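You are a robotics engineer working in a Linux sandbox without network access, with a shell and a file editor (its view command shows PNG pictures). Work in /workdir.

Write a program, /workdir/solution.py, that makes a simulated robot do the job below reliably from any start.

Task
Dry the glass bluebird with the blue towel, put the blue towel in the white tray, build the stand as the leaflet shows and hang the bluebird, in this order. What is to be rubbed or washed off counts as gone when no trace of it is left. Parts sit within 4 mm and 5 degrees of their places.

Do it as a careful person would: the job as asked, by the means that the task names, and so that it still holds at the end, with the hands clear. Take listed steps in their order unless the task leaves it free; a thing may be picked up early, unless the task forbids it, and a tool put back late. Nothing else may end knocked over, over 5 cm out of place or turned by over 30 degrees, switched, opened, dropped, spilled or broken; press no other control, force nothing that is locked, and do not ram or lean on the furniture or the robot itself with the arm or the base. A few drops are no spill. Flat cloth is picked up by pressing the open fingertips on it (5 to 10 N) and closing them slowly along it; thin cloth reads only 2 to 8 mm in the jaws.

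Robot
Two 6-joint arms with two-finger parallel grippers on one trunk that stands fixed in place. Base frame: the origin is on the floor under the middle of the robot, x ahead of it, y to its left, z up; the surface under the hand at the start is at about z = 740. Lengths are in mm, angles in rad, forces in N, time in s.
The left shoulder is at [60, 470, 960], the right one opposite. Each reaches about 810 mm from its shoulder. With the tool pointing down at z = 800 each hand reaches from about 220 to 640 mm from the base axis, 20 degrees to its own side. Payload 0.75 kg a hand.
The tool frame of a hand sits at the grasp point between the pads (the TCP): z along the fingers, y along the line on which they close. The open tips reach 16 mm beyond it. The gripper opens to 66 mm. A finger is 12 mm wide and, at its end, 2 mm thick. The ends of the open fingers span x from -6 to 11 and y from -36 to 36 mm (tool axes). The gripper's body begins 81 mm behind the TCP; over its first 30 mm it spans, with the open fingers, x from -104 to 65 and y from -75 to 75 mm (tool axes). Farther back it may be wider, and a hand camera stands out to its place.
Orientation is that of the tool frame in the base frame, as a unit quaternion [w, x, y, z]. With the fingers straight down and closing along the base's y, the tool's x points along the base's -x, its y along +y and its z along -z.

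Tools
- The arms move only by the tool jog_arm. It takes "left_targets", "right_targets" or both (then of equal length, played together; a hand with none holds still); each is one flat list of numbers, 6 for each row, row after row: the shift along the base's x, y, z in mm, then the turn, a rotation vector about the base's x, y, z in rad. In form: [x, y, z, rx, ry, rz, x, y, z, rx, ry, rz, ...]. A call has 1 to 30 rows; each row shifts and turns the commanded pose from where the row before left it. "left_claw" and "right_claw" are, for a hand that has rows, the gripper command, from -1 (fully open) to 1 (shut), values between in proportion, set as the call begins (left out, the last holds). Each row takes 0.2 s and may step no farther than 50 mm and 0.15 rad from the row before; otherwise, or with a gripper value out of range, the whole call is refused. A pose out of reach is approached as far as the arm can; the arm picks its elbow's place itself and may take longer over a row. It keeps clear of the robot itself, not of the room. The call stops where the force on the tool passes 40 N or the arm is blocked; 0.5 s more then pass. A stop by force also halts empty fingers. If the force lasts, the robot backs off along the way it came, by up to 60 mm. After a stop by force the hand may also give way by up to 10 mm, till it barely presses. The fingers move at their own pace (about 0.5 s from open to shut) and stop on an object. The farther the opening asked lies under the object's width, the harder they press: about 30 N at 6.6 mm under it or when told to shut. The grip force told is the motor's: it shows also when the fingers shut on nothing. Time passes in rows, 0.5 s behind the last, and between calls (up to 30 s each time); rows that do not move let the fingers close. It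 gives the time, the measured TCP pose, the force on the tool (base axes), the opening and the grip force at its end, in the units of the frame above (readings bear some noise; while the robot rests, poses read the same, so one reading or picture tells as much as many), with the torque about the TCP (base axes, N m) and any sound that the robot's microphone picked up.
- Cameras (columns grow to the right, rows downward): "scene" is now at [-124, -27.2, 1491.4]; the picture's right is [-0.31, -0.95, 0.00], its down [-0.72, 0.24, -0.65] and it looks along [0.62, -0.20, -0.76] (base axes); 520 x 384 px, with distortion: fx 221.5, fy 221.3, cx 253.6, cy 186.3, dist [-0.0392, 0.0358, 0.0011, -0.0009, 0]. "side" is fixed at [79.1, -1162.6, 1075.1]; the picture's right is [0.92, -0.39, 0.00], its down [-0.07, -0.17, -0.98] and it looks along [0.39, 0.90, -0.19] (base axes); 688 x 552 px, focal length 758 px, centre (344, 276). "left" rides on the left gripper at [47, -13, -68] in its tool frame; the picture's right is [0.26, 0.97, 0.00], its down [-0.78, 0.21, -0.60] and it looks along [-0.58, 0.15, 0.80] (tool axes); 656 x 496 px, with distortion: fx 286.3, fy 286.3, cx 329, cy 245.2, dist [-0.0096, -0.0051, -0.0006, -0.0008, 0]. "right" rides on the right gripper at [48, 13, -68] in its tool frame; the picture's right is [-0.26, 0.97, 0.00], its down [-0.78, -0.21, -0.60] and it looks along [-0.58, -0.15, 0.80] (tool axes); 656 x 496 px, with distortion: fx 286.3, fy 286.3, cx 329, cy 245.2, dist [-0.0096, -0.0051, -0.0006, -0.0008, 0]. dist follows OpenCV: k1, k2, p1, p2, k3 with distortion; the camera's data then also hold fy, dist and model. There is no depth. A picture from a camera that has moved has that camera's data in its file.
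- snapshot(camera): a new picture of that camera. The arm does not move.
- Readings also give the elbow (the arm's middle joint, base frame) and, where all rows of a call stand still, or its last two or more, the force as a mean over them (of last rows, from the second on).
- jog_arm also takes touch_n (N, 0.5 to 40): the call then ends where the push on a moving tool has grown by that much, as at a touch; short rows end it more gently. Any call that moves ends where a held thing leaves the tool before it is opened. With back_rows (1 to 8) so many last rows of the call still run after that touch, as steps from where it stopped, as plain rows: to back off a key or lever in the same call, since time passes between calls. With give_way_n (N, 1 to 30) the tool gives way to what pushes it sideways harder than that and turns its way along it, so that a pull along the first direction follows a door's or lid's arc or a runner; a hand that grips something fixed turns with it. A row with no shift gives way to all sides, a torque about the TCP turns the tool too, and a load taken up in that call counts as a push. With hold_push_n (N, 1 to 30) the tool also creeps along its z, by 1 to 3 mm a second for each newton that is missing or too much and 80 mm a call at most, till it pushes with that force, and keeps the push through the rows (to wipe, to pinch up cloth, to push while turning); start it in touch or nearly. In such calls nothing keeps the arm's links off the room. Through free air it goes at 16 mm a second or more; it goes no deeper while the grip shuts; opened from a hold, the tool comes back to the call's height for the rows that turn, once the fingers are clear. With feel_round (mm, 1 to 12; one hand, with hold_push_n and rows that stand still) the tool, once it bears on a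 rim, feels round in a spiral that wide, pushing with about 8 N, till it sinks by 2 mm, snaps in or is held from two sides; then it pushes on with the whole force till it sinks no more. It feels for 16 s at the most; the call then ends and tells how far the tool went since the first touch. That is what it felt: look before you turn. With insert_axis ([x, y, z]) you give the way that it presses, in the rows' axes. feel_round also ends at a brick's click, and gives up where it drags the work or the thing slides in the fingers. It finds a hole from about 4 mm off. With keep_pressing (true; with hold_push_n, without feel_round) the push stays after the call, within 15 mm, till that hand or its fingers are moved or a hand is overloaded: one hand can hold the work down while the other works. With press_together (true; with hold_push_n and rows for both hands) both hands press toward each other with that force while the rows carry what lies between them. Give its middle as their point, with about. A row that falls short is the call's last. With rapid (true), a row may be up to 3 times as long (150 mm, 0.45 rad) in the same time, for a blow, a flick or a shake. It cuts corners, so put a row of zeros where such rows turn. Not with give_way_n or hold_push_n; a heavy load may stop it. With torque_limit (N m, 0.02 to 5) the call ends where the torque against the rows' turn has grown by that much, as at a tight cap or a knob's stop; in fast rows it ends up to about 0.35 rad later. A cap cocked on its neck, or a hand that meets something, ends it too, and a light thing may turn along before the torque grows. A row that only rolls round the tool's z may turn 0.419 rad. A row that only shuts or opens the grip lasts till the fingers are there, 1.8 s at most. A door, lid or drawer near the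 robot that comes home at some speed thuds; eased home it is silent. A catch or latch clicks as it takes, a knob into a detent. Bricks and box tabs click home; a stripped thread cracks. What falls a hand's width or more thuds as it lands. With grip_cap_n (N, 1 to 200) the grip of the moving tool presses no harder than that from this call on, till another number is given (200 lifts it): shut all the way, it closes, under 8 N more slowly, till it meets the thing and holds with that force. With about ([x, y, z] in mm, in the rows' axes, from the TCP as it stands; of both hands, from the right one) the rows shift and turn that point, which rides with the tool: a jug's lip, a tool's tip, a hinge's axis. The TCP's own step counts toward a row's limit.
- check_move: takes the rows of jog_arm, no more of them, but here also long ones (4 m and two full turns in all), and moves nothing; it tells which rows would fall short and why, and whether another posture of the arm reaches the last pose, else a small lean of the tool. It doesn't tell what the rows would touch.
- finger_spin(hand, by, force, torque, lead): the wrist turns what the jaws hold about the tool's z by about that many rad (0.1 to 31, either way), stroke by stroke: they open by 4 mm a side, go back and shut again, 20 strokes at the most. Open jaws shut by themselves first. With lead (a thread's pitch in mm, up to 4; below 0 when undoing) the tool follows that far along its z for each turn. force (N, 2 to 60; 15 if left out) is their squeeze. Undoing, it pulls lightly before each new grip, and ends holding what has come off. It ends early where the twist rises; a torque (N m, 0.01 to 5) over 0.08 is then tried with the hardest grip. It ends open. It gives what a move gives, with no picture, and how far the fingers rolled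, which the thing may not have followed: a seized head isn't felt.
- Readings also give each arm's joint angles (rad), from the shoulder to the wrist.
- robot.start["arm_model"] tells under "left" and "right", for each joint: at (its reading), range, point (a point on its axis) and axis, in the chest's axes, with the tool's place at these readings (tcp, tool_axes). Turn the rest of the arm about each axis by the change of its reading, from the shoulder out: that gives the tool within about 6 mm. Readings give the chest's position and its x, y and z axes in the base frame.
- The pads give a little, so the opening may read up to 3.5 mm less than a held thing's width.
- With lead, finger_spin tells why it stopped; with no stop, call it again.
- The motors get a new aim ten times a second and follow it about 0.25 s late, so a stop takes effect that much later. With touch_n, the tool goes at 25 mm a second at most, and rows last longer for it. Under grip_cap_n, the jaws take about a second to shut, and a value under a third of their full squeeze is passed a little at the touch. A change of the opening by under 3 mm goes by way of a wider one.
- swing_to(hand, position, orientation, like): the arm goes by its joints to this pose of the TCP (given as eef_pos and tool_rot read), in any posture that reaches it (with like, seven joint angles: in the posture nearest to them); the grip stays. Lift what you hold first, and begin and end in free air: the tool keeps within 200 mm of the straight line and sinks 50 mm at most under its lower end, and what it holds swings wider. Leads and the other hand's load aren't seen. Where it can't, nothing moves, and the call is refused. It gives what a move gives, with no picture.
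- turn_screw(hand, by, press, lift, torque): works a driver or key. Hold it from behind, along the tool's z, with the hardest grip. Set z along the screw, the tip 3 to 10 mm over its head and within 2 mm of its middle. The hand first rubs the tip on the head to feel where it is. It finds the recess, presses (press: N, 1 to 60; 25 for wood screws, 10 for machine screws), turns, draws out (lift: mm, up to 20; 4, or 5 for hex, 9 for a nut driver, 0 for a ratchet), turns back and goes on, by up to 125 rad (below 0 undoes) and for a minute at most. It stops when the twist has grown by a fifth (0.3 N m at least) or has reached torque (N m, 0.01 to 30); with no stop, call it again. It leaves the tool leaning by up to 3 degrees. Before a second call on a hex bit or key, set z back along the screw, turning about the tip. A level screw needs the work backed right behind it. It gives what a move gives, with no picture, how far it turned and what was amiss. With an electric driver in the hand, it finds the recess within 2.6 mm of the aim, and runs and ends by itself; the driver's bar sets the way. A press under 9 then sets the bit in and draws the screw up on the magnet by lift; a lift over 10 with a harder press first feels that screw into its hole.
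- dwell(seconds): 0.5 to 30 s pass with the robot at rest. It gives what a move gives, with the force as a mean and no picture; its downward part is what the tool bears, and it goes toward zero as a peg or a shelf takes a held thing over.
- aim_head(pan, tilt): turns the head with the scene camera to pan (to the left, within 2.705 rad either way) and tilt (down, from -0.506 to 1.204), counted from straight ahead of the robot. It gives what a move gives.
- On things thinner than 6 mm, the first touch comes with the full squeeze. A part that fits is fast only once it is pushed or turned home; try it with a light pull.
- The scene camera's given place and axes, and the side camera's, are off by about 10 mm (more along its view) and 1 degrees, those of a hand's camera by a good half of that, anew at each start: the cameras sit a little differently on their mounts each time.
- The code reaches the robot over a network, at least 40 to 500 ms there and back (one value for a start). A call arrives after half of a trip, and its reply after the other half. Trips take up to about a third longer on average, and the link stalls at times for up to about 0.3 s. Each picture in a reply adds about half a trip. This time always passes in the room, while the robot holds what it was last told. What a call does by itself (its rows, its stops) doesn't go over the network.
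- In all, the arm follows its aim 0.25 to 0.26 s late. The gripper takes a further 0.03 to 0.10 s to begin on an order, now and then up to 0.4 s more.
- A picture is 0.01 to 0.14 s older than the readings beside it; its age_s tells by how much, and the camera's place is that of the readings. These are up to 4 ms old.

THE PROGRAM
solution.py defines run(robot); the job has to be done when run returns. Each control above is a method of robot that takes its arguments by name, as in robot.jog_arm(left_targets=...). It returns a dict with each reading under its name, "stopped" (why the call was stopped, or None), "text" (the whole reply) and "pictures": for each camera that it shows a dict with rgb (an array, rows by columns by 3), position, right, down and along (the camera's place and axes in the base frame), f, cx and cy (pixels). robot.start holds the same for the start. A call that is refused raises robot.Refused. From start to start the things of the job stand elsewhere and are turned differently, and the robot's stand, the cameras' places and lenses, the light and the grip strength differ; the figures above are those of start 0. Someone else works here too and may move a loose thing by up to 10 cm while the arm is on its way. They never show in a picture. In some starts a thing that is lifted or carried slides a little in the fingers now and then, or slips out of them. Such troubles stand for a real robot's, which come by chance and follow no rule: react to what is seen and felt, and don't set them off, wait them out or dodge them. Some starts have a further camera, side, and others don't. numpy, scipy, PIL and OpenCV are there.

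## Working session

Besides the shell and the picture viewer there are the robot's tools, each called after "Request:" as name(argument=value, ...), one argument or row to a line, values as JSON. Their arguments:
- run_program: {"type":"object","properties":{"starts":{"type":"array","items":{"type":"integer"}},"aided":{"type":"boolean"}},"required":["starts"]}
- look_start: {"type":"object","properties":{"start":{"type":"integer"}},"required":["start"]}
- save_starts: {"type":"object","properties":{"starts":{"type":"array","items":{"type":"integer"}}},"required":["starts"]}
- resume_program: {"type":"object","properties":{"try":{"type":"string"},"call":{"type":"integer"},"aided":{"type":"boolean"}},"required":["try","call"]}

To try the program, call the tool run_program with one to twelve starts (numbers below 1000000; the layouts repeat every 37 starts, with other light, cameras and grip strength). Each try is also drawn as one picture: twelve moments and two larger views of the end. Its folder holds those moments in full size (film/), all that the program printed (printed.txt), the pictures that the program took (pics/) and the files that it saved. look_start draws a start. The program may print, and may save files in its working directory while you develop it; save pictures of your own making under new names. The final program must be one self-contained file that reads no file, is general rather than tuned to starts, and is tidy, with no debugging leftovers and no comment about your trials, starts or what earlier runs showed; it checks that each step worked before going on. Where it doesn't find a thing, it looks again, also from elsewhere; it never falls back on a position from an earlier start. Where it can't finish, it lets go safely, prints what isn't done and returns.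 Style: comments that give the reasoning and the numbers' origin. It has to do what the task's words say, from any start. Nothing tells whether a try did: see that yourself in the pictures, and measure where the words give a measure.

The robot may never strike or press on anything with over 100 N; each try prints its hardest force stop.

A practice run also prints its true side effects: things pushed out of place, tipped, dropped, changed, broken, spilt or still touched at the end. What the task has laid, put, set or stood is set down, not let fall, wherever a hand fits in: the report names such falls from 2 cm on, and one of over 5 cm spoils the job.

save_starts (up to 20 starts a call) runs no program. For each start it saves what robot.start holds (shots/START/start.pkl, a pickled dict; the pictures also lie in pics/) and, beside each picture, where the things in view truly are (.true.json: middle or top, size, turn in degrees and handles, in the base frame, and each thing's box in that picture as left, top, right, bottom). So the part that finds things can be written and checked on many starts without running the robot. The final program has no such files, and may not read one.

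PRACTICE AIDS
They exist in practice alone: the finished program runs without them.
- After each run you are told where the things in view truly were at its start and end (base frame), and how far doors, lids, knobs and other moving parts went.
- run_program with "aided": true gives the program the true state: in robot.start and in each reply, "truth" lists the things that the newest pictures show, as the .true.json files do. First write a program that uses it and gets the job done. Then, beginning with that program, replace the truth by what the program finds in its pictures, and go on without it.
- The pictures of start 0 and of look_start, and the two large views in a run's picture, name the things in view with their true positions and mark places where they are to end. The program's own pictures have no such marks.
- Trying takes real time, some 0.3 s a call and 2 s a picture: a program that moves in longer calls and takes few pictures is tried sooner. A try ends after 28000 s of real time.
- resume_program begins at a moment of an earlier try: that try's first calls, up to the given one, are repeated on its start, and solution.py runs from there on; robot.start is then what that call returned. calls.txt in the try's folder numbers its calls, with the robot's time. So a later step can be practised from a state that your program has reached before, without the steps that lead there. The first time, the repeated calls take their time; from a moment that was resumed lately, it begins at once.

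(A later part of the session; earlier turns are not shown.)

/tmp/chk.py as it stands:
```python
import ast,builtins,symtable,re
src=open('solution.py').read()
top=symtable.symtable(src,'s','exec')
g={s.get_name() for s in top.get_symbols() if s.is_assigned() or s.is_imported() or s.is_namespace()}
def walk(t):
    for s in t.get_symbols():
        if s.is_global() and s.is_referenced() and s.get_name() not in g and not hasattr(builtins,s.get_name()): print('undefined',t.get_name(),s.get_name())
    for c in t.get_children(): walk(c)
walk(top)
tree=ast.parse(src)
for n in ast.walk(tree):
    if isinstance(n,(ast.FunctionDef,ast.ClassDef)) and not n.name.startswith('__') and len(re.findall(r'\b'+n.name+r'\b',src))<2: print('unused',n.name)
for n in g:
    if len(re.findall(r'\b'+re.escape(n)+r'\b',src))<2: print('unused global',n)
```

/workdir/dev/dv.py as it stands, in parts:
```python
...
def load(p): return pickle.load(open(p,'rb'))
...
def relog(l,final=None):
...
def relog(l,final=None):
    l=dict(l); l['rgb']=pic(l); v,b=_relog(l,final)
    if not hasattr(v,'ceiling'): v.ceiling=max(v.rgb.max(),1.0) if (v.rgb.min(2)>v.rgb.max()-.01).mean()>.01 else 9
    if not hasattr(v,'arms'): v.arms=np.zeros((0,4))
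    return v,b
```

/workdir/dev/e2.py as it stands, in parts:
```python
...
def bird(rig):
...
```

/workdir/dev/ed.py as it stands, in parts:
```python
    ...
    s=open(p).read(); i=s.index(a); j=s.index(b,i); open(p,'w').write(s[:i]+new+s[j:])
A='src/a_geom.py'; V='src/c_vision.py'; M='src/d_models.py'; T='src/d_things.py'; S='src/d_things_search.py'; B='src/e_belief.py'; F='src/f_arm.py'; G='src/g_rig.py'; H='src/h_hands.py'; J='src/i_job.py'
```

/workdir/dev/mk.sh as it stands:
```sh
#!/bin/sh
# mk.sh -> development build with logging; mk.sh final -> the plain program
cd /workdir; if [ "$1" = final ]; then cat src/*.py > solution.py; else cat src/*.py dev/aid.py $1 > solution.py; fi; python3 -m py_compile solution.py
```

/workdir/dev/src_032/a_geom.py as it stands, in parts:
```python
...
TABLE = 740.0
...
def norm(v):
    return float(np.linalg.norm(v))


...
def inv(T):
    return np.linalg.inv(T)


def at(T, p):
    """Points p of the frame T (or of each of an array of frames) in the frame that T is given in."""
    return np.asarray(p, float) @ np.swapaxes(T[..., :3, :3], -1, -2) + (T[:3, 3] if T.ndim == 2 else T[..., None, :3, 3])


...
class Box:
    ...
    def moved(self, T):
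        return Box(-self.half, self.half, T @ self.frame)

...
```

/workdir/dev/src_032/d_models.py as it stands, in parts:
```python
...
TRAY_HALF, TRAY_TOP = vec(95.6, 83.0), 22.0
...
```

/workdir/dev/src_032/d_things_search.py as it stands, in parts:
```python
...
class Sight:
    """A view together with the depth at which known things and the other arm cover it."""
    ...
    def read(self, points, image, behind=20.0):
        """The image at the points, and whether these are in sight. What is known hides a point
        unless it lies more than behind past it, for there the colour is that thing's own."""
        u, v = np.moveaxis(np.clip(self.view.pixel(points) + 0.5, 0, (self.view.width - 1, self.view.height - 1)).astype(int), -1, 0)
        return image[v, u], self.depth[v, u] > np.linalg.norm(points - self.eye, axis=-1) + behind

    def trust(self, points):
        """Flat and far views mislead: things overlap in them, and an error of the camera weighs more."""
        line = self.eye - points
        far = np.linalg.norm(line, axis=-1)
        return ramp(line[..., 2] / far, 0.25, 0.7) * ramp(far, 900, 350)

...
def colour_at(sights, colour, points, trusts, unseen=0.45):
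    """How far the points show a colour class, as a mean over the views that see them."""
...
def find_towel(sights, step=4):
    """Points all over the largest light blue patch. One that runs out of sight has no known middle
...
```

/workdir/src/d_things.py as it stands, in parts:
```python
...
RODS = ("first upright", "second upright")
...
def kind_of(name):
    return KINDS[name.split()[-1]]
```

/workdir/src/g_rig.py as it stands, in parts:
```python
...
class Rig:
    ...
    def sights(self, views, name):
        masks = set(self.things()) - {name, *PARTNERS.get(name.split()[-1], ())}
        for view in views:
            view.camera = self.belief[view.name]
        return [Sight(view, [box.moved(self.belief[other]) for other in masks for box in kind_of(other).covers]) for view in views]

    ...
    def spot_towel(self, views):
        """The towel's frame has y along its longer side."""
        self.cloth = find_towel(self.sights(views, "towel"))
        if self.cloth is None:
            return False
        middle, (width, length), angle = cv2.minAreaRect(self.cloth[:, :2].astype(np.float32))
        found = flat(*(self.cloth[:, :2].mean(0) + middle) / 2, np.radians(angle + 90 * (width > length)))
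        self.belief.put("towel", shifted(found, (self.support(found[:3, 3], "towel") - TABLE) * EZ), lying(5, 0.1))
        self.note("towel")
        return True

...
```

```bash
cd /workdir && cut -c1-170 runs/037_start301/trace.txt | sed -n 15,140p; sed -n '/^def find_towel/,/^def /p' src/d_things_search.py
```

```text
  785  11   NOFIT base 0.99/89/3 d38.4/1.0
  785  11   fit base 0.97/89/6 d1.6/0.2
  789  12   fit base 0.98/167/1 d0.1/0.0
  793  13   fit base 0.95/106/1 d0.5/0.0
  793  13   fit leaflet 0.94/420/4 d1.3/1.4
  793  13   fit holder 0.90/305/1 d5.0/6.4
  793  13   fit bird 0.93/1124/4 d1.4/1.0
  793  13   fit tray 0.97/374/8 d1.6/2.4
  793  13   fit bar 0.99/673/1 d2.3/2.0
  793  13   spot_towel . -> True 0s
  793  13   cloth 5776 outside 1.000 [-214.2  -62.8   69.9]
  793  13   spot_hook .
  810  15     fit hook 0.96/141/4 d2.0/3.1
  810  15 wipe 5.00
  810  15   locate bird
  816  16     fit bird 0.99/245/2 d0.7/0.1
  816  16   locate towel
  821  17     spot_towel . -> True 0s
  821  17     cloth 5488 outside 1.000 [-218.9  -64.1   -0.1]
  821  17   choose towel <1.69,L,1> at [-3.5  0.  20. ] way [ 0.  0. -1.] close [-0. -1.  0.] slant 0.00
  821  17   take L towel 1
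  821  17     pinch L (-4,0,20;-0)
  828  18       line miss [0.3 0.7 1.8] F [-0.  1.  7.] gap 65.5
  830  18       press moved [ 0.   0.2 -0.5] F [ 3. -3. 16.]
  832  18       press moved [ 0.1 -0.2  0. ] F [ 4. -7. 16.]
  833  18       jaws moved [-1.2 -1.2  0.1]
  838  18       jaws moved [-0.1 -1.7 -0.2]
  845  18       line miss [-0.3  0.5 -4.2] F [  8. -15.  -8.] gap 3.4
  848  18       line miss [-1.1  1.3 -7.6] F [ 0. -0. -7.] gap 3.4
  848  18   best_goal L G24:0.0 -> (547,215,793;180) 0s
  854  18   line miss [ 2.8 -0.8  4.7] F [ 4. -1. 11.] gap 3.4
  867  18   line miss [-0.5 -6.6  4.7] F [-13.   6.   8.] gap 3.4
  880  18   line miss [ 2.8 -0.1  4.9] F [16. -8. -0.] gap 3.5
  882  18   line miss [ 0.7 -0.5 -0.1] F [ 6. -4. -6.] gap 3.5
  884  18   line miss [-1.1  0.6 -2.9] F [-0.  0. -7.] gap 3.5
  884  18   put_by L G2:0.0
  884  18     relay towel . -> <G30:5.8,.> 1s
  884  18     best_goal L G30:5.8 -> (335,15,740;-179) 0s
  884  18     set_down L (335,15,740;-179)
  893  18       line miss [-1.2  1.7 -0.7] F [-8. 14.  7.] gap 3.7
  893  18       let_go L (335,15,740;-179) .
  897  18         line miss [-0.3  0.6 -3.5] F [ 3. -5. -6.] gap 65.2
  897  18 stow_towel
  897  18   locate tray
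  906  19     fit tray 1.00/72/3 d0.7/0.0
  906  19   locate towel
  919  20     spot_towel . -> False 0s
  923  21     spot_towel . -> False 0s
  928  22     spot_towel . -> False 0s
  933  23     spot_towel . -> False 0s
  943  24     spot_towel . -> False 0s
  952  25     spot_towel . -> False 0s
  961  26     spot_towel . -> False 0s
  967  27     spot_towel . -> False 0s
  972  28     spot_towel . -> False 0s
  977  29     spot_towel . -> True 0s
  977  29     cloth 6096 outside 1.000 [-206.4  -53.1   -0.1]
  977  29   locate tray
  982  30     fit tray 1.00/86/0 d0.6/0.0
  982  30   locate base
  996  31     fit base 1.00/205/0 d1.1/0.0
  996  31   choose towel <1.61,R,1> at [-3.5  0.  20. ] way [ 0.  0. -1.] close [-0. -1.  0.] slant 0.00
  996  31   take R towel 1
  996  31     pinch R (-4,-0,20;0)
 1011  32       TROUBLE the towel is not where it was
 1011  32 recover
 1011  32 stow_towel
 1011  32   locate tray
 1014  33     fit tray 1.00/73/1 d0.9/0.0
 1014  33   locate towel
 1024  34     spot_towel . -> False 0s
 1031  35     spot_towel . -> False 0s
 1036  36     spot_towel . -> False 0s
 1039  37     spot_towel . -> False 0s
 1049  38     spot_towel . -> False 0s
 1060  39     spot_towel . -> False 0s
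 1065  40     spot_towel . -> False 0s
 1070  41     spot_towel . -> False 0s
 1074  42     spot_towel . -> False 0s
 1077  43     spot_towel . -> False 0s
 1077  43     TROUBLE the towel was not found
 1077  43 recover
 1077  43 stow_towel
 1077  43   locate tray
 1087  44     fit tray 1.00/77/1 d0.4/0.0
 1087  44   locate towel
 1100  45     spot_towel . -> True 0s
 1100  45     cloth 5472 outside 1.000 [-175.   -53.    -0.1]
 1100  45   locate tray
 1109  46     fit tray 1.00/77/0 d1.2/0.0
 1109  46   locate base
 1119  47     fit base 1.00/205/0 d0.4/0.0
 1119  47   choose towel <1.46,R,120> at [-3.5  0.  20. ] way [ 0.  0. -1.] close [-0. -1.  0.] slant 0.00
 1119  47   take R towel 120
 1119  47     pinch R (-3,0,20;-0)
 1133  48       line miss [0.1 1.2 2.6] F [1. 1. 4.] gap 65.9
 1135  48       press moved [-0.1 -0.5 -2.1] F [ 0.  0. 12.]
 1136  48       press moved [ 0.2  0.3 -0.2] F [ 1.  1. 15.]
 1142  48       REPLY clock: 1142.4 left_eef_pos: [295.1, 401.4, 1048.2] left_tool_rot: [-0.007, -0.02, 1.0, 0.01] left_wrist_force: [2.8, -0.5, 2.8] left_mean force: [3.
 1145  48       press moved [-0.3 -0.8 -0.3] F [-1. -3. 16.]
 1147  48       press moved [-0.6 -0.9 -0.2] F [ 5.  6. 16.]
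 1149  48       line miss [-1.2 -1.5 -7.1] F [ 8. 12. -7.] gap 3.3
 1152  48       line miss [-2.  -4.2 -9.1] F [-1.  0. -8.] gap 3.3
 1152  48   best_goal R G2:0.0 -> (388,-206,748;177) 0s
 1152  48   set_down R (388,-206,748;177)
 1159  48     line miss [-0.6 -0.4  0.4] F [-8. -6.  4.] gap 3.3
 1159  48     let_go R (388,-206,748;177) .
 1164  48       line miss [-0.4 -1.  -1.8] F [-2. -2. -6.] gap 65.5
 1164  48   locate tray
 1168  49     fit tray 1.00/86/1 d0.4/0.0
 1168  49   locate towel
 1171  50     spot_towel . -> False 0s
 1178  51     spot_towel . -> False 0s
 1184  52     spot_towel . -> False 0s
 1188  53     spot_towel . -> False 0s
 1193  54     spot_towel . -> False 0s
 1205  55     spot_towel . -> False 0s
 1211  56     spot_towel . -> False 0s
 1220  57     spot_towel . -> False 0s
 1229  58     spot_towel . -> False 0s
 1234  59     spot_towel . -> False 0s
 1234  59     TROUBLE the towel was not found
 1234  59 recover
 1234  59 stow_towel
 1234  59   locate tray
 1243  60     fit tray 1.00/86/2 d0.4/0.0
def find_towel(sights, step=4):
    """Points all over the largest light blue patch. One that runs out of sight has no known middle
    and does not count."""
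    cells = np.mgrid[190:900:step, -700:560:step, TABLE + 10:TABLE + 11].T[0]
    trusts = [sight.trust(cells) for sight in sights]
    blue, open_ = (colour_at(sights, "blue", cells, trusts, unseen) for unseen in (0, 1))
    labels, count = ndimage.label(ndimage.binary_opening(ndimage.binary_closing(blue > 0.4, iterations=2), iterations=2))
    if not count:
        return None
    cloth = labels == 1 + np.argmax(np.bincount(labels.ravel())[1:])
    rim = ndimage.binary_dilation(cloth, iterations=3) & ~cloth
    if cloth.sum() * step ** 2 < 60 * 80 or np.mean((open_ - blue)[rim] > 0.5) > 0.3:
        return None
    return cells[cloth]


def bare_up_to(sights, x, y, step=5):
```

View /workdir/runs/037_start301/film.png

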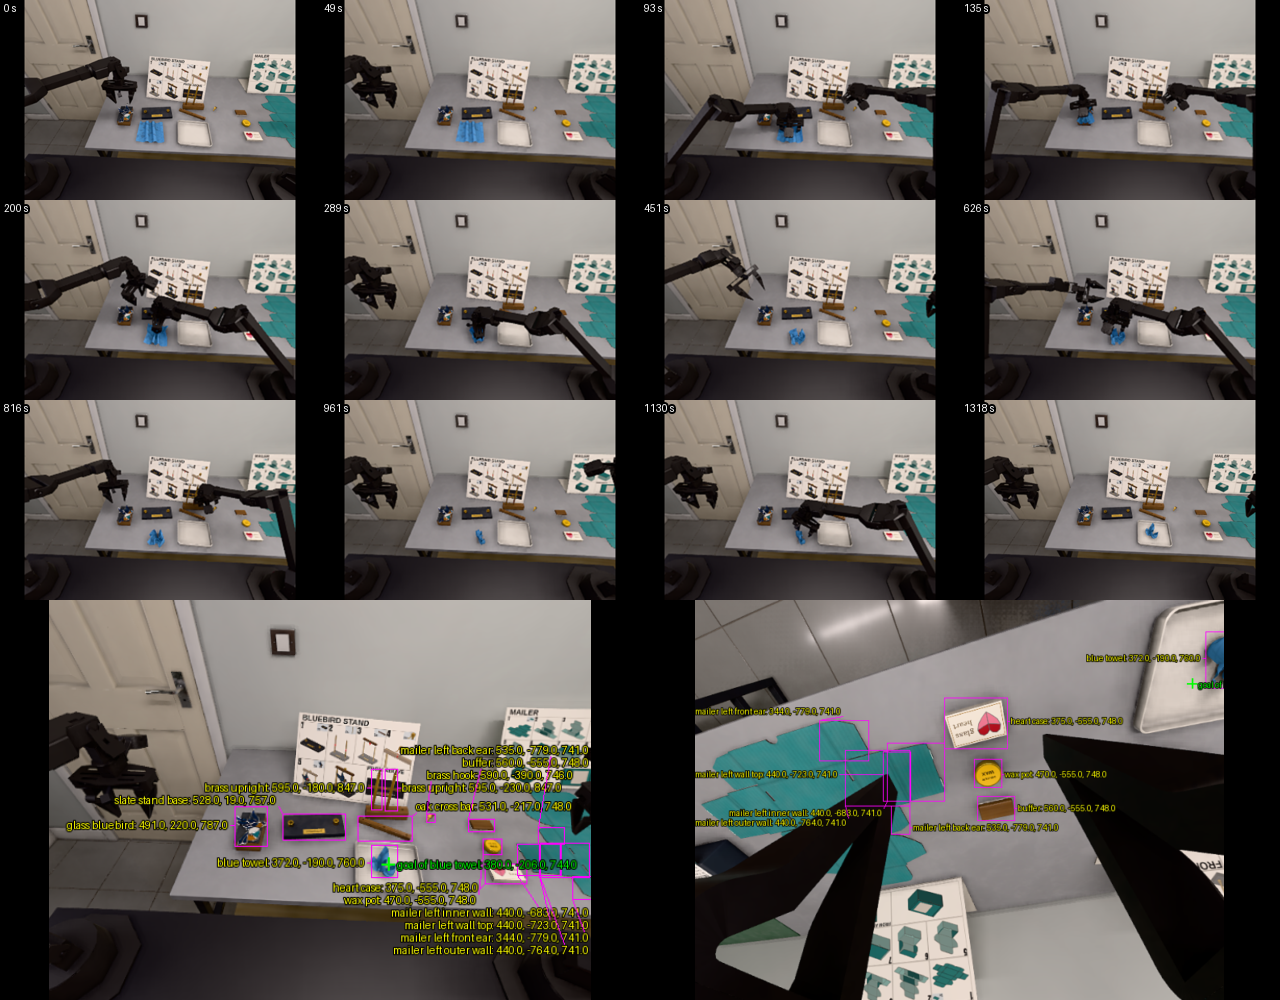

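```bash
cd /workdir && cat dev/show.py | head -30; sed -n '/^class View/,/^class /p' src/c_vision.py | head -70; sed -n '/^class Sight/,/^def /p' src/*.py | head -50; sed -n '/^def colour_at/,/^def /p' src/*.py
```

```text
exec(open('/workdir/dev/dv.py').read())
import sys
# usage: show.py RUN cols scale [tags or index ranges a:b]  (draws the fits)
L=load('/workdir/runs/%s/log.pkl'%sys.argv[1]); want=sys.argv[4:]
def pick(k,l):
    for w in want:
        if w==l['name'] or w==str(k): return True
        if ':' in w:
            a,b=w.split(':'); 
            if k in range(len(L))[int(a) if a else None:int(b) if b else None]: return True
    return not want
ims=[]
for k,l in enumerate(L):
    if not pick(k,l): continue
    v,b=relog(l); im=np.clip(v.rgb[...,::-1]*135,0,255).astype(np.uint8).copy(); txt='%d %s %s'%(k,l['name'],l['side'][0])
    for j,f in enumerate(l.get('fits',[])):
        if not os.environ.get('RAW'): draw(v,f['camera'],[(kind_of(n).edges,T) for n,T in zip(f['names'],f['poses'])],im=im,col=(0,255,0) if f['share']>.62 else (0,0,255))
        cv2.putText(im,'%s %.2f/%d/%.0f'%(f['names'][0],f['share'],f['count'],f['surprise']),(5,485-22*j),0,.7,(0,255,255),2)
    ims.append(cv2.putText(im,txt,(5,20),0,.7,(0,0,255),2))
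mont(ims,int(sys.argv[2]),sc=float(sys.argv[3]))
class View:
    """One picture, with the camera's lens and its place as told."""

    def __init__(self, picture):
        self.rgb = np.asarray(picture["rgb"], np.float32)
        (self.height, self.width), self.ceiling = self.rgb.shape[:2], 255.0
        self.focal = vec(picture["f"], picture.get("fy", picture["f"]))
        self.middle = vec(picture["cx"], picture["cy"])
        self.lens = np.asarray(picture.get("dist", np.zeros(5)), float)
        axes = np.column_stack([picture["right"], picture["down"], picture["along"]])
        self.told = pose(picture["position"], Rotation.from_matrix(axes).as_matrix())
        self.camera = self.told
        self.hidden = np.zeros(self.rgb.shape[:2], bool)    # by the camera's own fingers
        self.arms = np.zeros((0, 4))                        # balls of the robot that may stand in the way

    def bent(self, n):
        k1, k2, p1, p2, k3 = self.lens
        x, y = n[..., 0], n[..., 1]
        r = np.minimum(x * x + y * y, 3.0)                  # past the picture's corners the model folds back
        g = 1 + r * (k1 + r * (k2 + r * k3))
        return np.stack([x * g + 2 * p1 * x * y + p2 * (r + 2 * x * x), y * g + p1 * (r + 2 * y * y) + 2 * p2 * x * y], -1)

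    def pixel(self, points, camera=None):
        camera = self.camera if camera is None else camera
        d = (np.asarray(points, float) - camera[:3, 3]) @ camera[:3, :3]
        return self.middle + self.focal * self.bent(np.clip(d[..., :2] / np.maximum(d[..., 2:], 1e-3), -20, 20))

    def ray(self, pixels):
        want = (np.asarray(pixels, float) - self.middle) / self.focal
        n = want.copy()
        for _ in range(5):
            n += want - self.bent(n)
        return unit(np.concatenate([n, np.ones(n.shape[:-1] + (1,))], -1) @ self.camera[:3, :3].T)

    def on_level(self, pixels, z):
        d, eye = self.ray(pixels), self.camera[:3, 3]
        return eye + d * ((z - eye[2]) / np.minimum(d[..., 2:], -1e-3))

    def sees(self, pixels, border=3):
        u, v = pixels[..., 0], pixels[..., 1]
        inside = (u > border) & (u < self.width - 1 - border) & (v > border) & (v < self.height - 1 - border)
        return inside & ~self.hidden[np.clip(v, 0, self.height - 1).astype(int), np.clip(u, 0, self.width - 1).astype(int)]

    def table_colour(self):
        """The commonest colour in front of the robot: from the median, by ever narrower means."""
        spots = np.mgrid[260:760:8, -650:250:8, TABLE:TABLE + 1].reshape(3, -1).T
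        pixels = self.pixel(spots)
        colours = np.log(self.sample(pixels[self.sees(pixels)]) + 1.0)
        best = np.median(colours, 0)
        for width in (0.3, 0.2, 0.15, 0.1, 0.1):
            d = colours - best
            shade = d.mean(1, keepdims=True)
            best = best + np.average(d, 0, 1e-9 + np.exp(-((d - 0.8 * shade) ** 2).sum(1) / width ** 2 * 8))
        return np.exp(best)

    def balance(self, grey):
        """Divides by the table's colour, so that the table reads 1, 1, 1. Cutting all channels where
        the first one overflows keeps a blinding white neutral."""
        self.ceiling = np.min(255 / grey)
        self.rgb = np.minimum(self.rgb / grey, self.ceiling).astype(np.float32)

    def colours(self):
        """For each pixel how far (0 to 1) it belongs to each class. Oak and brass are both warm;
        green lies about halfway from blue to red in oak and three quarters of the way in brass."""
        r, g, b = np.moveaxis(cv2.GaussianBlur(self.rgb, (0, 0), 0.6), -1, 0)
        light, warm = (r + g + b) / 3, ramp((r - b) / (r + 0.1), 0.22, 0.42)
        blue = ramp((b - r) / (b + 0.1), 0.25, 0.42) * ramp((b - g) / (b + 0.1), 0.08, 0.18)
        # Paper and tray are about 1.4 times as bright as the table beside them, unless the picture overflows.
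        top = np.percentile(light[::4, ::4], 99)
class Sight:
    """A view together with the depth at which known things and the other arm cover it."""

    def __init__(self, view, boxes):
        self.view, self.eye = view, view.camera[:3, 3]
        rays = view.ray(np.mgrid[1.5:view.width:4, 1.5:view.height:4].T)
        depth = np.min([np.full(rays.shape[:2], 1e4)] + [box.entry(self.eye, rays, 3.0) for box in boxes], 0)
        for *centre, radius in view.arms:
            along = rays @ (centre - self.eye)
            depth[(along > 0) & (norm(centre - self.eye) ** 2 - along ** 2 < radius ** 2)] = 0
        self.depth = np.where(view.hidden, 0, cv2.resize(depth, (view.width, view.height), interpolation=cv2.INTER_NEAREST))
        self.depth[[0, -1]] = self.depth[:, [0, -1]] = 0

    def read(self, points, image, behind=20.0):
        """The image at the points, and whether these are in sight. What is known hides a point
        unless it lies more than behind past it, for there the colour is that thing's own."""
        u, v = np.moveaxis(np.clip(self.view.pixel(points) + 0.5, 0, (self.view.width - 1, self.view.height - 1)).astype(int), -1, 0)
        return image[v, u], self.depth[v, u] > np.linalg.norm(points - self.eye, axis=-1) + behind

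    def trust(self, points):
        """Flat and far views mislead: things overlap in them, and an error of the camera weighs more."""
        line = self.eye - points
        far = np.linalg.norm(line, axis=-1)
        return ramp(line[..., 2] / far, 0.25, 0.7) * ramp(far, 900, 350)

    def off_brass(self):
        """How many pixels each pixel lies outside (below 0: inside) the brass, glints filled in."""
        brass = ndimage.binary_fill_holes(cv2.GaussianBlur(self.view.colours["brass"], (0, 0), 0.7) > 0.42)
        return np.where(brass, 0.5 - ndimage.distance_transform_edt(brass), ndimage.distance_transform_edt(~brass) - 0.5)

    def hook_misfit(self, cube, rng):
        """A function of hook poses: by how many mm, on average, the hook sticks out of the brass
        and the brass about the cube out of the hook."""
        scale = (cube - self.eye) @ self.view.camera[:3, 2] / self.view.focal[0]
        pixels = np.argwhere((self.off_brass < 0) & (self.depth > norm(cube - self.eye) + 30))[:, ::-1]
        pixels = pixels[np.linalg.norm(pixels - self.view.pixel(cube), axis=1) * scale < 55]
        pixels = rng.permutation(pixels)[:70].astype(np.float32)

        def misfit(poses):
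            centres = at(poses, HOOK_BALLS[:, :3])
            off, seen = self.read(centres, self.off_brass, 0)
            out = np.where(seen, np.clip(off * scale + 0.8 * HOOK_BALLS[:, 3], 0, 8), 1.5).mean(1)
            if not len(pixels):
                return out + 8
            apart = np.linalg.norm(self.view.pixel(centres).astype(np.float32)[:, None] - pixels[:, None], axis=-1)
            return out + np.clip((apart * scale - HOOK_BALLS[:, 3]).min(-1), 0, 6).mean(1)
        return misfit


def colour_at(sights, colour, points, trusts, unseen=0.45):
    """How far the points show a colour class, as a mean over the views that see them."""
    total, weight = 0.03 * unseen, 0.03
    for sight, trust in zip(sights, trusts):
        values, seen = sight.read(points, sight.view.colours[colour.split()[-1]])
        total, weight = total + trust * seen * (1 - values if colour.startswith("not") else values), weight + trust * seen
    return total / weight


def likeness(sights, looks, poses):
```

```bash
cd /workdir && cp -r src dev/src_037 && python3 - <<'E'
exec(open('dev/ed.py').read())
p='src/d_things_search.py'
s=open(p).read()
a=s.index('def find_towel'); b=s.index('def bare_up_to')
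s=s[:a]+'''def find_towel(sights, least_area, step=4):
    """Points all over the largest light blue patch; least_area(middle) is what it must cover there.
    One that runs out of sight has no known middle and does not count."""
    cells = np.mgrid[190:900:step, -700:560:step, TABLE + 10:TABLE + 11].T[0]
    trusts = [sight.trust(cells) for sight in sights]
    blue, open_ = (colour_at(sights, "blue", cells, trusts, unseen) for unseen in (0, 1))
    labels, count = ndimage.label(ndimage.binary_opening(ndimage.binary_closing(blue > 0.4, iterations=2), iterations=2))
    for cloth in sorted((labels == 1 + k for k in range(count)), key=np.sum, reverse=True):
        if cloth.sum() * step ** 2 >= least_area(cells[cloth].mean(0)):
            rim = ndimage.binary_dilation(cloth, iterations=3) & ~cloth
            return cells[cloth] if np.mean((open_ - blue)[rim] > 0.5) <= 0.3 else None
    return None


'''+s[b:]
open(p,'w').write(s)
p='src/g_rig.py'
s=open(p).read()
old='''        """The towel's frame has y along its longer side."""
        self.cloth = find_towel(self.sights(views, "towel"))
'''
new='''        """The towel's frame has y along its longer side. It covers more than the bird's blue panes do,
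        unless it is heaped up; so a smaller patch counts once the towel is missed, away from the bird."""
        def least_area(middle):
            return 30 * 40 if "towel" in self.lost and norm(middle[:2] - self.belief["bird"][:2, 3]) > 100 else 60 * 80

        self.cloth = find_towel(self.sights(views, "towel"), least_area)
'''
assert old in s
open(p,'w').write(s.replace(old,new))
E
cat dev/dv.py | head -40
```

```text
import sys,os,pickle,glob
_src=''.join(open(f).read() for f in sorted(glob.glob('/workdir/src/*.py')))
exec(compile(_src,'SRC','exec'))
np.set_printoptions(precision=2,suppress=True,linewidth=170)
def draw(view,camera,things,sc=1,crop=None,im=None,col=(0,0,255)):
    if im is None:
        im=np.clip(view.rgb[...,::-1]*130,0,255).astype(np.uint8)
        im=cv2.resize(im,None,fx=sc,fy=sc,interpolation=cv2.INTER_CUBIC)
    for k,(m,T) in enumerate(things):
        rows=visible_outline(view,camera,things,k)
        for u in view.pixel(at(T,rows[:,:3]),camera):
            cv2.circle(im,(int(((u[0]+.5)*sc-.5)*16),int(((u[1]+.5)*sc-.5)*16)),12,col,-1,cv2.LINE_AA,4)
    if crop is not None: im=im[int(crop[1]*sc):int(crop[3]*sc),int(crop[0]*sc):int(crop[2]*sc)]
    return im
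def mont(ims,cols,name='/workdir/dev/m.png',sc=1):
    H=max(i.shape[0] for i in ims); W=max(i.shape[1] for i in ims)
    out=np.zeros(((len(ims)+cols-1)//cols*H,cols*W,3),np.uint8)
    for k,i in enumerate(ims): out[k//cols*H:k//cols*H+i.shape[0],k%cols*W:k%cols*W+i.shape[1]]=i if i.ndim==3 else i[...,None]
    if sc!=1: out=cv2.resize(out,None,fx=sc,fy=sc,interpolation=cv2.INTER_AREA)
    cv2.imwrite(name,out)
def load(p): return pickle.load(open(p,'rb'))
def read_pose(last,h):
    w,x,y,z=last[h+'_tool_rot']; return pose(last[h+'_eef_pos'],Rotation.from_quat([x,y,z,w]).as_matrix())
def read_q(last,h):
    s=-1 if h=='left' else 1
    return np.delete(last[h+'_joint angles'],2)*vec(s,1,1,s,1,s)
from scipy.spatial import cKDTree
def dimfit(scene,x,spread,reaches,extra=None):
    "like Fit, but the model's own shape may depend on x"
    first=np.array(x,float); x=first.copy(); spread=np.asarray(spread,float)
    for reach in reaches:
        found=[]; S0=scene(x)
        for v,(view,camera,things) in enumerate(S0):
            for k,(m,T) in enumerate(things):
                rows=visible_outline(view,camera,things,k)
                if len(rows): found.append((v,k,rows[:,:3],at(inv(T),camera[:3,3]))+find_edges(view,camera,T,rows,reach))
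        def misses(y,shape):
            s=scene(y); out=[]
            for v,k,pts,eye,e,n,_ in found:
                if shape:
```

```bash
cd /workdir && sed -n '/^def relog/,/^def /p' dev/dv.py | head -20; cat > /tmp/tw.py <<'E'
exec(open('/workdir/dev/dv.py').read())
L=load('/workdir/runs/037_start301/log.pkl')
def sight(l):
    v,b=relog(l); v.camera=b[l['side']+' camera']
    masks=[n for n in ('tray','leaflet') if n in b.value]+[r for r in RODS]
    return Sight(v,[box.moved(b[o]) for o in masks for box in kind_of(o).covers]),b
for first,last in ((19,29),(33,43),(49,59)):
    S=[]
    for k in range(first,last):
        s,b=sight(L[k]); S=(S+[s])[-4:]
        c=find_towel(S,lambda m: 1200 if norm(m[:2]-b['bird'][:2,3])>100 else 4800)
        print(k,None if c is None else (len(c)*16,c.mean(0).round(),'outside %.2f'%np.any(np.abs(at(inv(b['tray']),c)[:,:2])>TRAY_HALF,axis=1).mean()))
E
python3 /tmp/tw.py
```

```text
def relog(l,final=None):
    "View and Belief of a log entry; with final, the later (better) arm errors are used"
    v=View.__new__(View); v.__dict__.update(l['view']); v.rgb=l['rgb'].astype(np.float32)/110
    b=Belief(); b.value=dict(l['value']); b.parent=dict(l['parent']); b.joints=dict(l['joints']); b.slot=dict(l['slot']); b.P=l['P'].astype(float)
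    if final is not None:
        for k in ('left','right','left camera','right camera'): b.value[k]=final['value'][k]
        for k in ('left slack','right slack'): b.value[k]=np.zeros(6)
    if l['side'] in SHOULDER:
        v.camera=b[v.name]; v.hidden=finger_mask(v,b.value[v.name],l['opening'])
    else: v.hidden=np.zeros(v.rgb.shape[:2],bool)
    return v,b
def ortho(v,T,xr,yr,res,z=0):
def relog(l,final=None):
    l=dict(l); l['rgb']=pic(l); v,b=_relog(l,final)
    if not hasattr(v,'ceiling'): v.ceiling=max(v.rgb.max(),1.0) if (v.rgb.min(2)>v.rgb.max()-.01).mean()>.01 else 9
    if not hasattr(v,'arms'): v.arms=np.zeros((0,4))
    return v,b
19 (3808, array([355., -19., 750.]), 'outside 1.00')
20 (2960, array([359., -13., 750.]), 'outside 1.00')
21 (3200, array([361., -11., 750.]), 'outside 1.00')
22 (3280, array([360., -11., 750.]), 'outside 1.00')
23 (3024, array([359.,  -8., 750.]), 'outside 1.00')
24 (2656, array([353.,  -8., 750.]), 'outside 1.00')
25 (3872, array([343.,  -4., 750.]), 'outside 1.00')
26 (3856, array([343.,  -4., 750.]), 'outside 1.00')
27 (2496, array([355.,  -7., 750.]), 'outside 1.00')
28 (6016, array([345.,   2., 750.]), 'outside 1.00')
33 (1952, array([372.,  -1., 750.]), 'outside 1.00')
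34 (3264, array([359., -11., 750.]), 'outside 1.00')
35 (2416, array([356.,  -7., 750.]), 'outside 1.00')
36 (2368, array([355.,  -7., 750.]), 'outside 1.00')
37 (2656, array([349.,  -8., 750.]), 'outside 1.00')
38 (2672, array([350.,  -7., 750.]), 'outside 1.00')
39 (3856, array([344.,  -2., 750.]), 'outside 1.00')
40 (3504, array([348.,  -5., 750.]), 'outside 1.00')
41 (3232, array([349., -13., 750.]), 'outside 1.00')
42 (4688, array([341.,   0., 750.]), 'outside 1.00')
49 (2720, array([ 388., -189.,  750.]), 'outside 0.00')
50 (3552, array([ 384., -186.,  750.]), 'outside 0.00')
51 (2544, array([ 386., -188.,  750.]), 'outside 0.00')
52 (2960, array([ 389., -188.,  750.]), 'outside 0.00')
53 (2816, array([ 385., -187.,  750.]), 'outside 0.00')
54 (3552, array([ 387., -195.,  750.]), 'outside 0.00')
55 (2480, array([ 386., -187.,  750.]), 'outside 0.00')
56 (2448, array([ 384., -186.,  750.]), 'outside 0.00')
57 (3600, array([ 383., -202.,  750.]), 'outside 0.00')
58 (3120, array([ 380., -201.,  750.]), 'outside 0.00')
```

```bash
cd /workdir && sh dev/mk.sh final && python3 /tmp/chk.py; awk 'length>150' solution.py | wc -l; wc -l solution.py; grep -n "open(\|pickle\|truth\|import " solution.py
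```

```text
0
2843 solution.py
8:import contextlib
9:import functools
10:import itertools
12:import cv2
13:import numpy as np
14:from scipy import ndimage
15:from scipy.spatial.transform import Rotation
```

Request:
run_program(
  starts=[303,304,305,306,307,308,309,310,311,312,313,314],
  aided=false,
)

```text
start 303: the program ran to its end; ended at 802 s after 387 calls; force stops 0; side effects: none; picture: runs/038_start303/film.png
truly, at the start (base frame, mm): blue towel middle [383.0, 0.0, 748.0], its own corners [[316.0, 81.0, 746.0], [316.0, -82.0, 750.0], [455.0, -70.0, 748.0], [455.0, 71.0, 755.0]], 83% lying open; glass bluebird middle [491.0, 170.0, 787.0], turned -90.0 degrees; dish top [387.0, -297.0, 744.0], turned -77.0 degrees; slate stand base middle [536.0, -29.0, 757.0], turned -78.0 degrees; brass upright middle [595.0, -230.0, 847.0], turned -90.0 degrees; brass upright middle [595.0, -280.0, 847.0], turned -90.0 degrees; oak cross bar middle [533.0, -296.0, 748.0], turned -79.0 degrees; brass hook middle [638.0, -356.0, 765.0], turned -95.0 degrees; mailer left front ear middle [345.0, -828.0, 741.0], turned to -0.0 degrees (shut 90.0, open 0.0); mailer left inner wall middle [440.0, -733.0, 741.0], turned to 0.0 degrees (shut 90.0, open 0.0); heart case middle [375.0, -605.0, 748.0], turned -90.0 degrees; mailer left wall top middle [440.0, -773.0, 741.0], turned to 0.0 degrees (shut 90.0, open 0.0); mailer left outer wall middle [440.0, -814.0, 741.0], turned to -0.0 degrees (shut 90.0, open 0.0); wax pot middle [470.0, -605.0, 748.0], turned -90.0 degrees; mailer front wall middle [344.0, -950.0, 741.0], turned to -0.0 degrees (shut 90.0, open 0.0); mailer left back ear middle [535.0, -828.0, 741.0], turned to 0.0 degrees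 (shut 90.0, open 0.0)
truly, at the end (base frame, mm): blue towel middle [385.0, -299.0, 756.0], its own corners [[459.0, -350.0, 755.0], [431.0, -223.0, 761.0], [306.0, -252.0, 758.0], [336.0, -368.0, 767.0]], 60% lying open; glass bluebird middle [411.0, -18.0, 867.0], turned -127.0 degrees; dish top [387.0, -297.0, 744.0], turned -77.0 degrees; slate stand base middle [436.0, -39.0, 757.0], turned -127.0 degrees; brass upright middle [391.0, -99.0, 847.0], turned -52.0 degrees; brass upright middle [480.0, 22.0, 847.0], turned -64.0 degrees; oak cross bar middle [435.0, -39.0, 938.0], turned -126.0 degrees; brass hook middle [421.0, -28.0, 943.0], turned -126.0 degrees; heart case middle [375.0, -605.0, 748.0], turned -90.0 degrees; wax pot middle [470.0, -605.0, 748.0], turned -90.0 degrees; mailer left inner wall middle [440.0, -733.0, 741.0], turned to 0.0 degrees (shut 90.0, open 0.0); mailer left wall top middle [440.0, -773.0, 741.0], turned to 0.0 degrees (shut 90.0, open 0.0); buffer middle [560.0, -605.0, 748.0], turned -90.0 degrees; mailer left front ear middle [345.0, -828.0, 741.0], turned to -0.0 degrees (shut 90.0, open 0.0); white tray middle [387.0, -297.0, 752.0], turned -77.0 degrees; mailer left outer wall middle [440.0, -814.0, 741.0], turned to -0.0 degrees (shut 90.0, open 0.0)
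truly, parts that move: mailer left front ear turns from 90 (shut) to 0 (open) degrees: -0 at the start, -0 to -0 on the way, -0 at the end; mailer left inner wall turns from 90 (shut) to 0 (open) degrees: 0 at the start, 0 to 0 on the way, 0 at the end; mailer left wall top turns from 90 (shut) to 0 (open) degrees: 0 at the start, 0 to 0 on the way, 0 at the end; mailer left outer wall turns from 90 (shut) to 0 (open) degrees: -0 at the start, -0 to -0 on the way, -0 at the end; mailer front wall turns from 90 (shut) to 0 (open) degrees: -0 at the start, -0 to -0 on the way, -0 at the end; mailer left back ear turns from 90 (shut) to 0 (open) degrees: 0 at the start, 0 to 0 on the way, 0 at the end

start 304: the program ran to its end; ended at 830 s after 360 calls; force stops 0; side effects: none; picture: runs/038_start304/film.png
truly, at the start (base frame, mm): blue towel middle [333.0, 0.0, 748.0], its own corners [[266.0, 81.0, 746.0], [266.0, -82.0, 750.0], [405.0, -71.0, 748.0], [405.0, 71.0, 755.0]], 83% lying open; glass bluebird middle [441.0, 170.0, 787.0], turned -90.0 degrees; dish top [377.0, -306.0, 744.0], turned 116.0 degrees; slate stand base middle [498.0, -12.0, 757.0], turned 115.0 degrees; brass upright middle [545.0, -230.0, 847.0], turned -90.0 degrees; brass upright middle [545.0, -280.0, 847.0], turned -90.0 degrees; oak cross bar middle [663.0, -372.0, 748.0], turned 84.0 degrees; brass hook middle [579.0, -229.0, 746.0], turned -154.0 degrees; mailer left inner wall middle [390.0, -733.0, 741.0], turned to 0.0 degrees (shut 90.0, open 0.0); mailer left wall top middle [390.0, -773.0, 741.0], turned to 0.0 degrees (shut 90.0, open 0.0); mailer left front ear middle [294.0, -829.0, 741.0], turned to -0.0 degrees (shut 90.0, open 0.0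); heart case middle [325.0, -605.0, 748.0], turned -90.0 degrees; mailer left outer wall middle [390.0, -814.0, 741.0], turned to -0.0 degrees (shut 90.0, open 0.0); wax pot middle [420.0, -605.0, 748.0], turned -90.0 degrees; mailer left back ear middle [485.0, -829.0, 741.0], turned to 0.0 degrees (shut 90.0, open 0.0); buffer middle [510.0, -605.0, 748.0], turned -90.0 degrees
truly, at the end (base frame, mm): blue towel middle [390.0, -297.0, 757.0], its own corners [[352.0, -363.0, 775.0], [449.0, -355.0, 775.0], [436.0, -218.0, 775.0], [327.0, -258.0, 762.0]], 49% lying open; glass bluebird middle [400.0, -32.0, 867.0], turned 174.0 degrees; dish top [377.0, -306.0, 744.0], turned 116.0 degrees; slate stand base middle [393.0, -66.0, 757.0], turned 176.0 degrees; brass upright middle [319.0, -59.0, 847.0], turned -49.0 degrees; brass upright middle [468.0, -70.0, 847.0], turned -139.0 degrees; oak cross bar middle [394.0, -63.0, 938.0], turned -4.0 degrees; brass hook middle [396.0, -45.0, 943.0], turned 176.0 degrees; heart case middle [325.0, -605.0, 748.0], turned -90.0 degrees; wax pot middle [420.0, -605.0, 748.0], turned -90.0 degrees; mailer left inner wall middle [390.0, -733.0, 741.0], turned to 0.0 degrees (shut 90.0, open 0.0); buffer middle [510.0, -605.0, 748.0], turned -90.0 degrees; mailer left wall top middle [390.0, -773.0, 741.0], turned to 0.0 degrees (shut 90.0, open 0.0); white tray middle [377.0, -306.0, 752.0], turned 116.0 degrees; mailer left front ear middle [294.0, -829.0, 741.0], turned to -0.0 degrees (shut 90.0, open 0.0); mailer left outer wall middle [390.0, -814.0, 741.0], turned to -0.0 degrees (shut 90.0, open 0.0)
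truly, parts that move: mailer left inner wall turns from 90 (shut) to 0 (open) degrees: 0 at the start, 0 to 0 on the way, 0 at the end; mailer left wall top turns from 90 (shut) to 0 (open) degrees: 0 at the start, 0 to 0 on the way, 0 at the end; mailer left front ear turns from 90 (shut) to 0 (open) degrees: -0 at the start, -0 to -0 on the way, -0 at the end; mailer left outer wall turns from 90 (shut) to 0 (open) degrees: -0 at the start, -0 to -0 on the way, -0 at the end; mailer left back ear turns from 90 (shut) to 0 (open) degrees: 0 at the start, 0 to 0 on the way, 0 at the end; mailer left lid wing turns from 90 (shut) to 0 (open) degrees: 0 at the start, 0 to 0 on the way, 0 at the end

start 305: the program ran to its end; ended at 11977 s after 4789 calls; force stops 0; side effects: bb hook on the floor; picture: runs/038_start305/film.png
truly, at the start (base frame, mm): blue towel middle [333.0, 100.0, 748.0], its own corners [[266.0, 181.0, 746.0], [266.0, 18.0, 750.0], [405.0, 29.0, 748.0], [405.0, 171.0, 755.0]], 83% lying open; glass bluebird middle [441.0, 270.0, 787.0], turned -90.0 degrees; dish top [345.0, -121.0, 744.0], turned -87.0 degrees; slate stand base middle [528.0, 39.0, 757.0], turned -104.0 degrees; brass upright middle [545.0, -130.0, 847.0], turned -90.0 degrees; brass upright middle [545.0, -180.0, 847.0], turned -90.0 degrees; oak cross bar middle [651.0, -335.0, 748.0], turned 175.0 degrees; brass hook middle [566.0, -301.0, 746.0], turned -26.0 degrees; mailer left wall top middle [390.0, -673.0, 741.0], turned to 0.0 degrees (shut 90.0, open 0.0); mailer left outer wall middle [390.0, -714.0, 741.0], turned to -0.0 degrees (shut 90.0, open 0.0); mailer left inner wall middle [390.0, -633.0, 741.0], turned to 0.0 degrees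 (shut 90.0, open 0.0); mailer left front ear middle [294.0, -729.0, 741.0], turned to -0.0 degrees (shut 90.0, open 0.0); mailer left back ear middle [485.0, -729.0, 741.0], turned to 0.0 degrees (shut 90.0, open 0.0); heart case middle [325.0, -505.0, 748.0], turned -90.0 degrees; wax pot middle [420.0, -505.0, 748.0], turned -90.0 degrees; mailer middle [390.0, -850.0, 741.0], turned -90.0 degrees
truly, at the end (base frame, mm): blue towel middle [347.0, -119.0, 765.0], its own corners [[330.0, -144.0, 830.0], [377.0, -175.0, 749.0], [417.0, -92.0, 791.0], [301.0, -60.0, 754.0]], 36% lying open; glass bluebird middle [441.0, 270.0, 787.0], turned -90.0 degrees; dish top [345.0, -121.0, 744.0], turned -87.0 degrees; slate stand base middle [528.0, 39.0, 757.0], turned -104.0 degrees; brass upright middle [509.0, -33.0, 847.0], turned -14.0 degrees; brass upright middle [546.0, 112.0, 847.0], turned -16.0 degrees; oak cross bar middle [528.0, 39.0, 938.0], turned -104.0 degrees; brass hook middle [226.0, -646.0, 7.0], turned -112.0 degrees; heart case middle [325.0, -505.0, 748.0], turned -90.0 degrees; mailer left inner wall middle [390.0, -633.0, 741.0], turned to 0.0 degrees (shut 90.0, open 0.0); wax pot middle [420.0, -505.0, 748.0], turned -90.0 degrees; mailer left wall top middle [390.0, -673.0, 741.0], turned to 0.0 degrees (shut 90.0, open 0.0); mailer left front ear middle [294.0, -729.0, 741.0], turned to -0.0 degrees (shut 90.0, open 0.0); mailer left outer wall middle [390.0, -714.0, 741.0], turned to -0.0 degrees (shut 90.0, open 0.0); buffer middle [510.0, -505.0, 748.0], turned -90.0 degrees; mailer left back ear middle [485.0, -729.0, 741.0], turned to 0.0 degrees (shut 90.0, open 0.0)
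truly, parts that move: mailer left wall top turns from 90 (shut) to 0 (open) degrees: 0 at the start, 0 to 0 on the way, 0 at the end; mailer left outer wall turns from 90 (shut) to 0 (open) degrees: -0 at the start, -0 to -0 on the way, -0 at the end; mailer left inner wall turns from 90 (shut) to 0 (open) degrees: 0 at the start, 0 to 0 on the way, 0 at the end; mailer left front ear turns from 90 (shut) to 0 (open) degrees: -0 at the start, -0 to -0 on the way, -0 at the end; mailer left back ear turns from 90 (shut) to 0 (open) degrees: 0 at the start, 0 to 0 on the way, 0 at the end; mailer left lid wing turns from 90 (shut) to 0 (open) degrees: 0 at the start, 0 to 0 on the way, 0 at the end; light switch rocker turns from -7 (shut) to 7 (open) degrees: 7 at the start, 7 to 7 on the way, 7 at the end; mailer front wall turns from 90 (shut) to 0 (open) degrees: -0 at the start, -0 to -0 on the way, -0 at the end
Trouble: the jaws read 0.1 mm on the hook
Trouble: the jaws read 0.0 mm on the hook
Trouble: the hook was not found
Trouble: the hook was not found
Trouble: the hook was not found
Trouble: the hook was not found
Trouble: the hook was not found
Trouble: the hook was not found
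Trouble: the hook was not found
Trouble: the right arm was stopped: out of reach
Trouble: the hook was not found
Trouble: the hook was not found
Not done: fit the hook; hang the bluebird (the hook was not found).

start 306: the program ran to its end; ended at 987 s after 460 calls; force stops 0; side effects: none; picture: runs/038_start306/film.png
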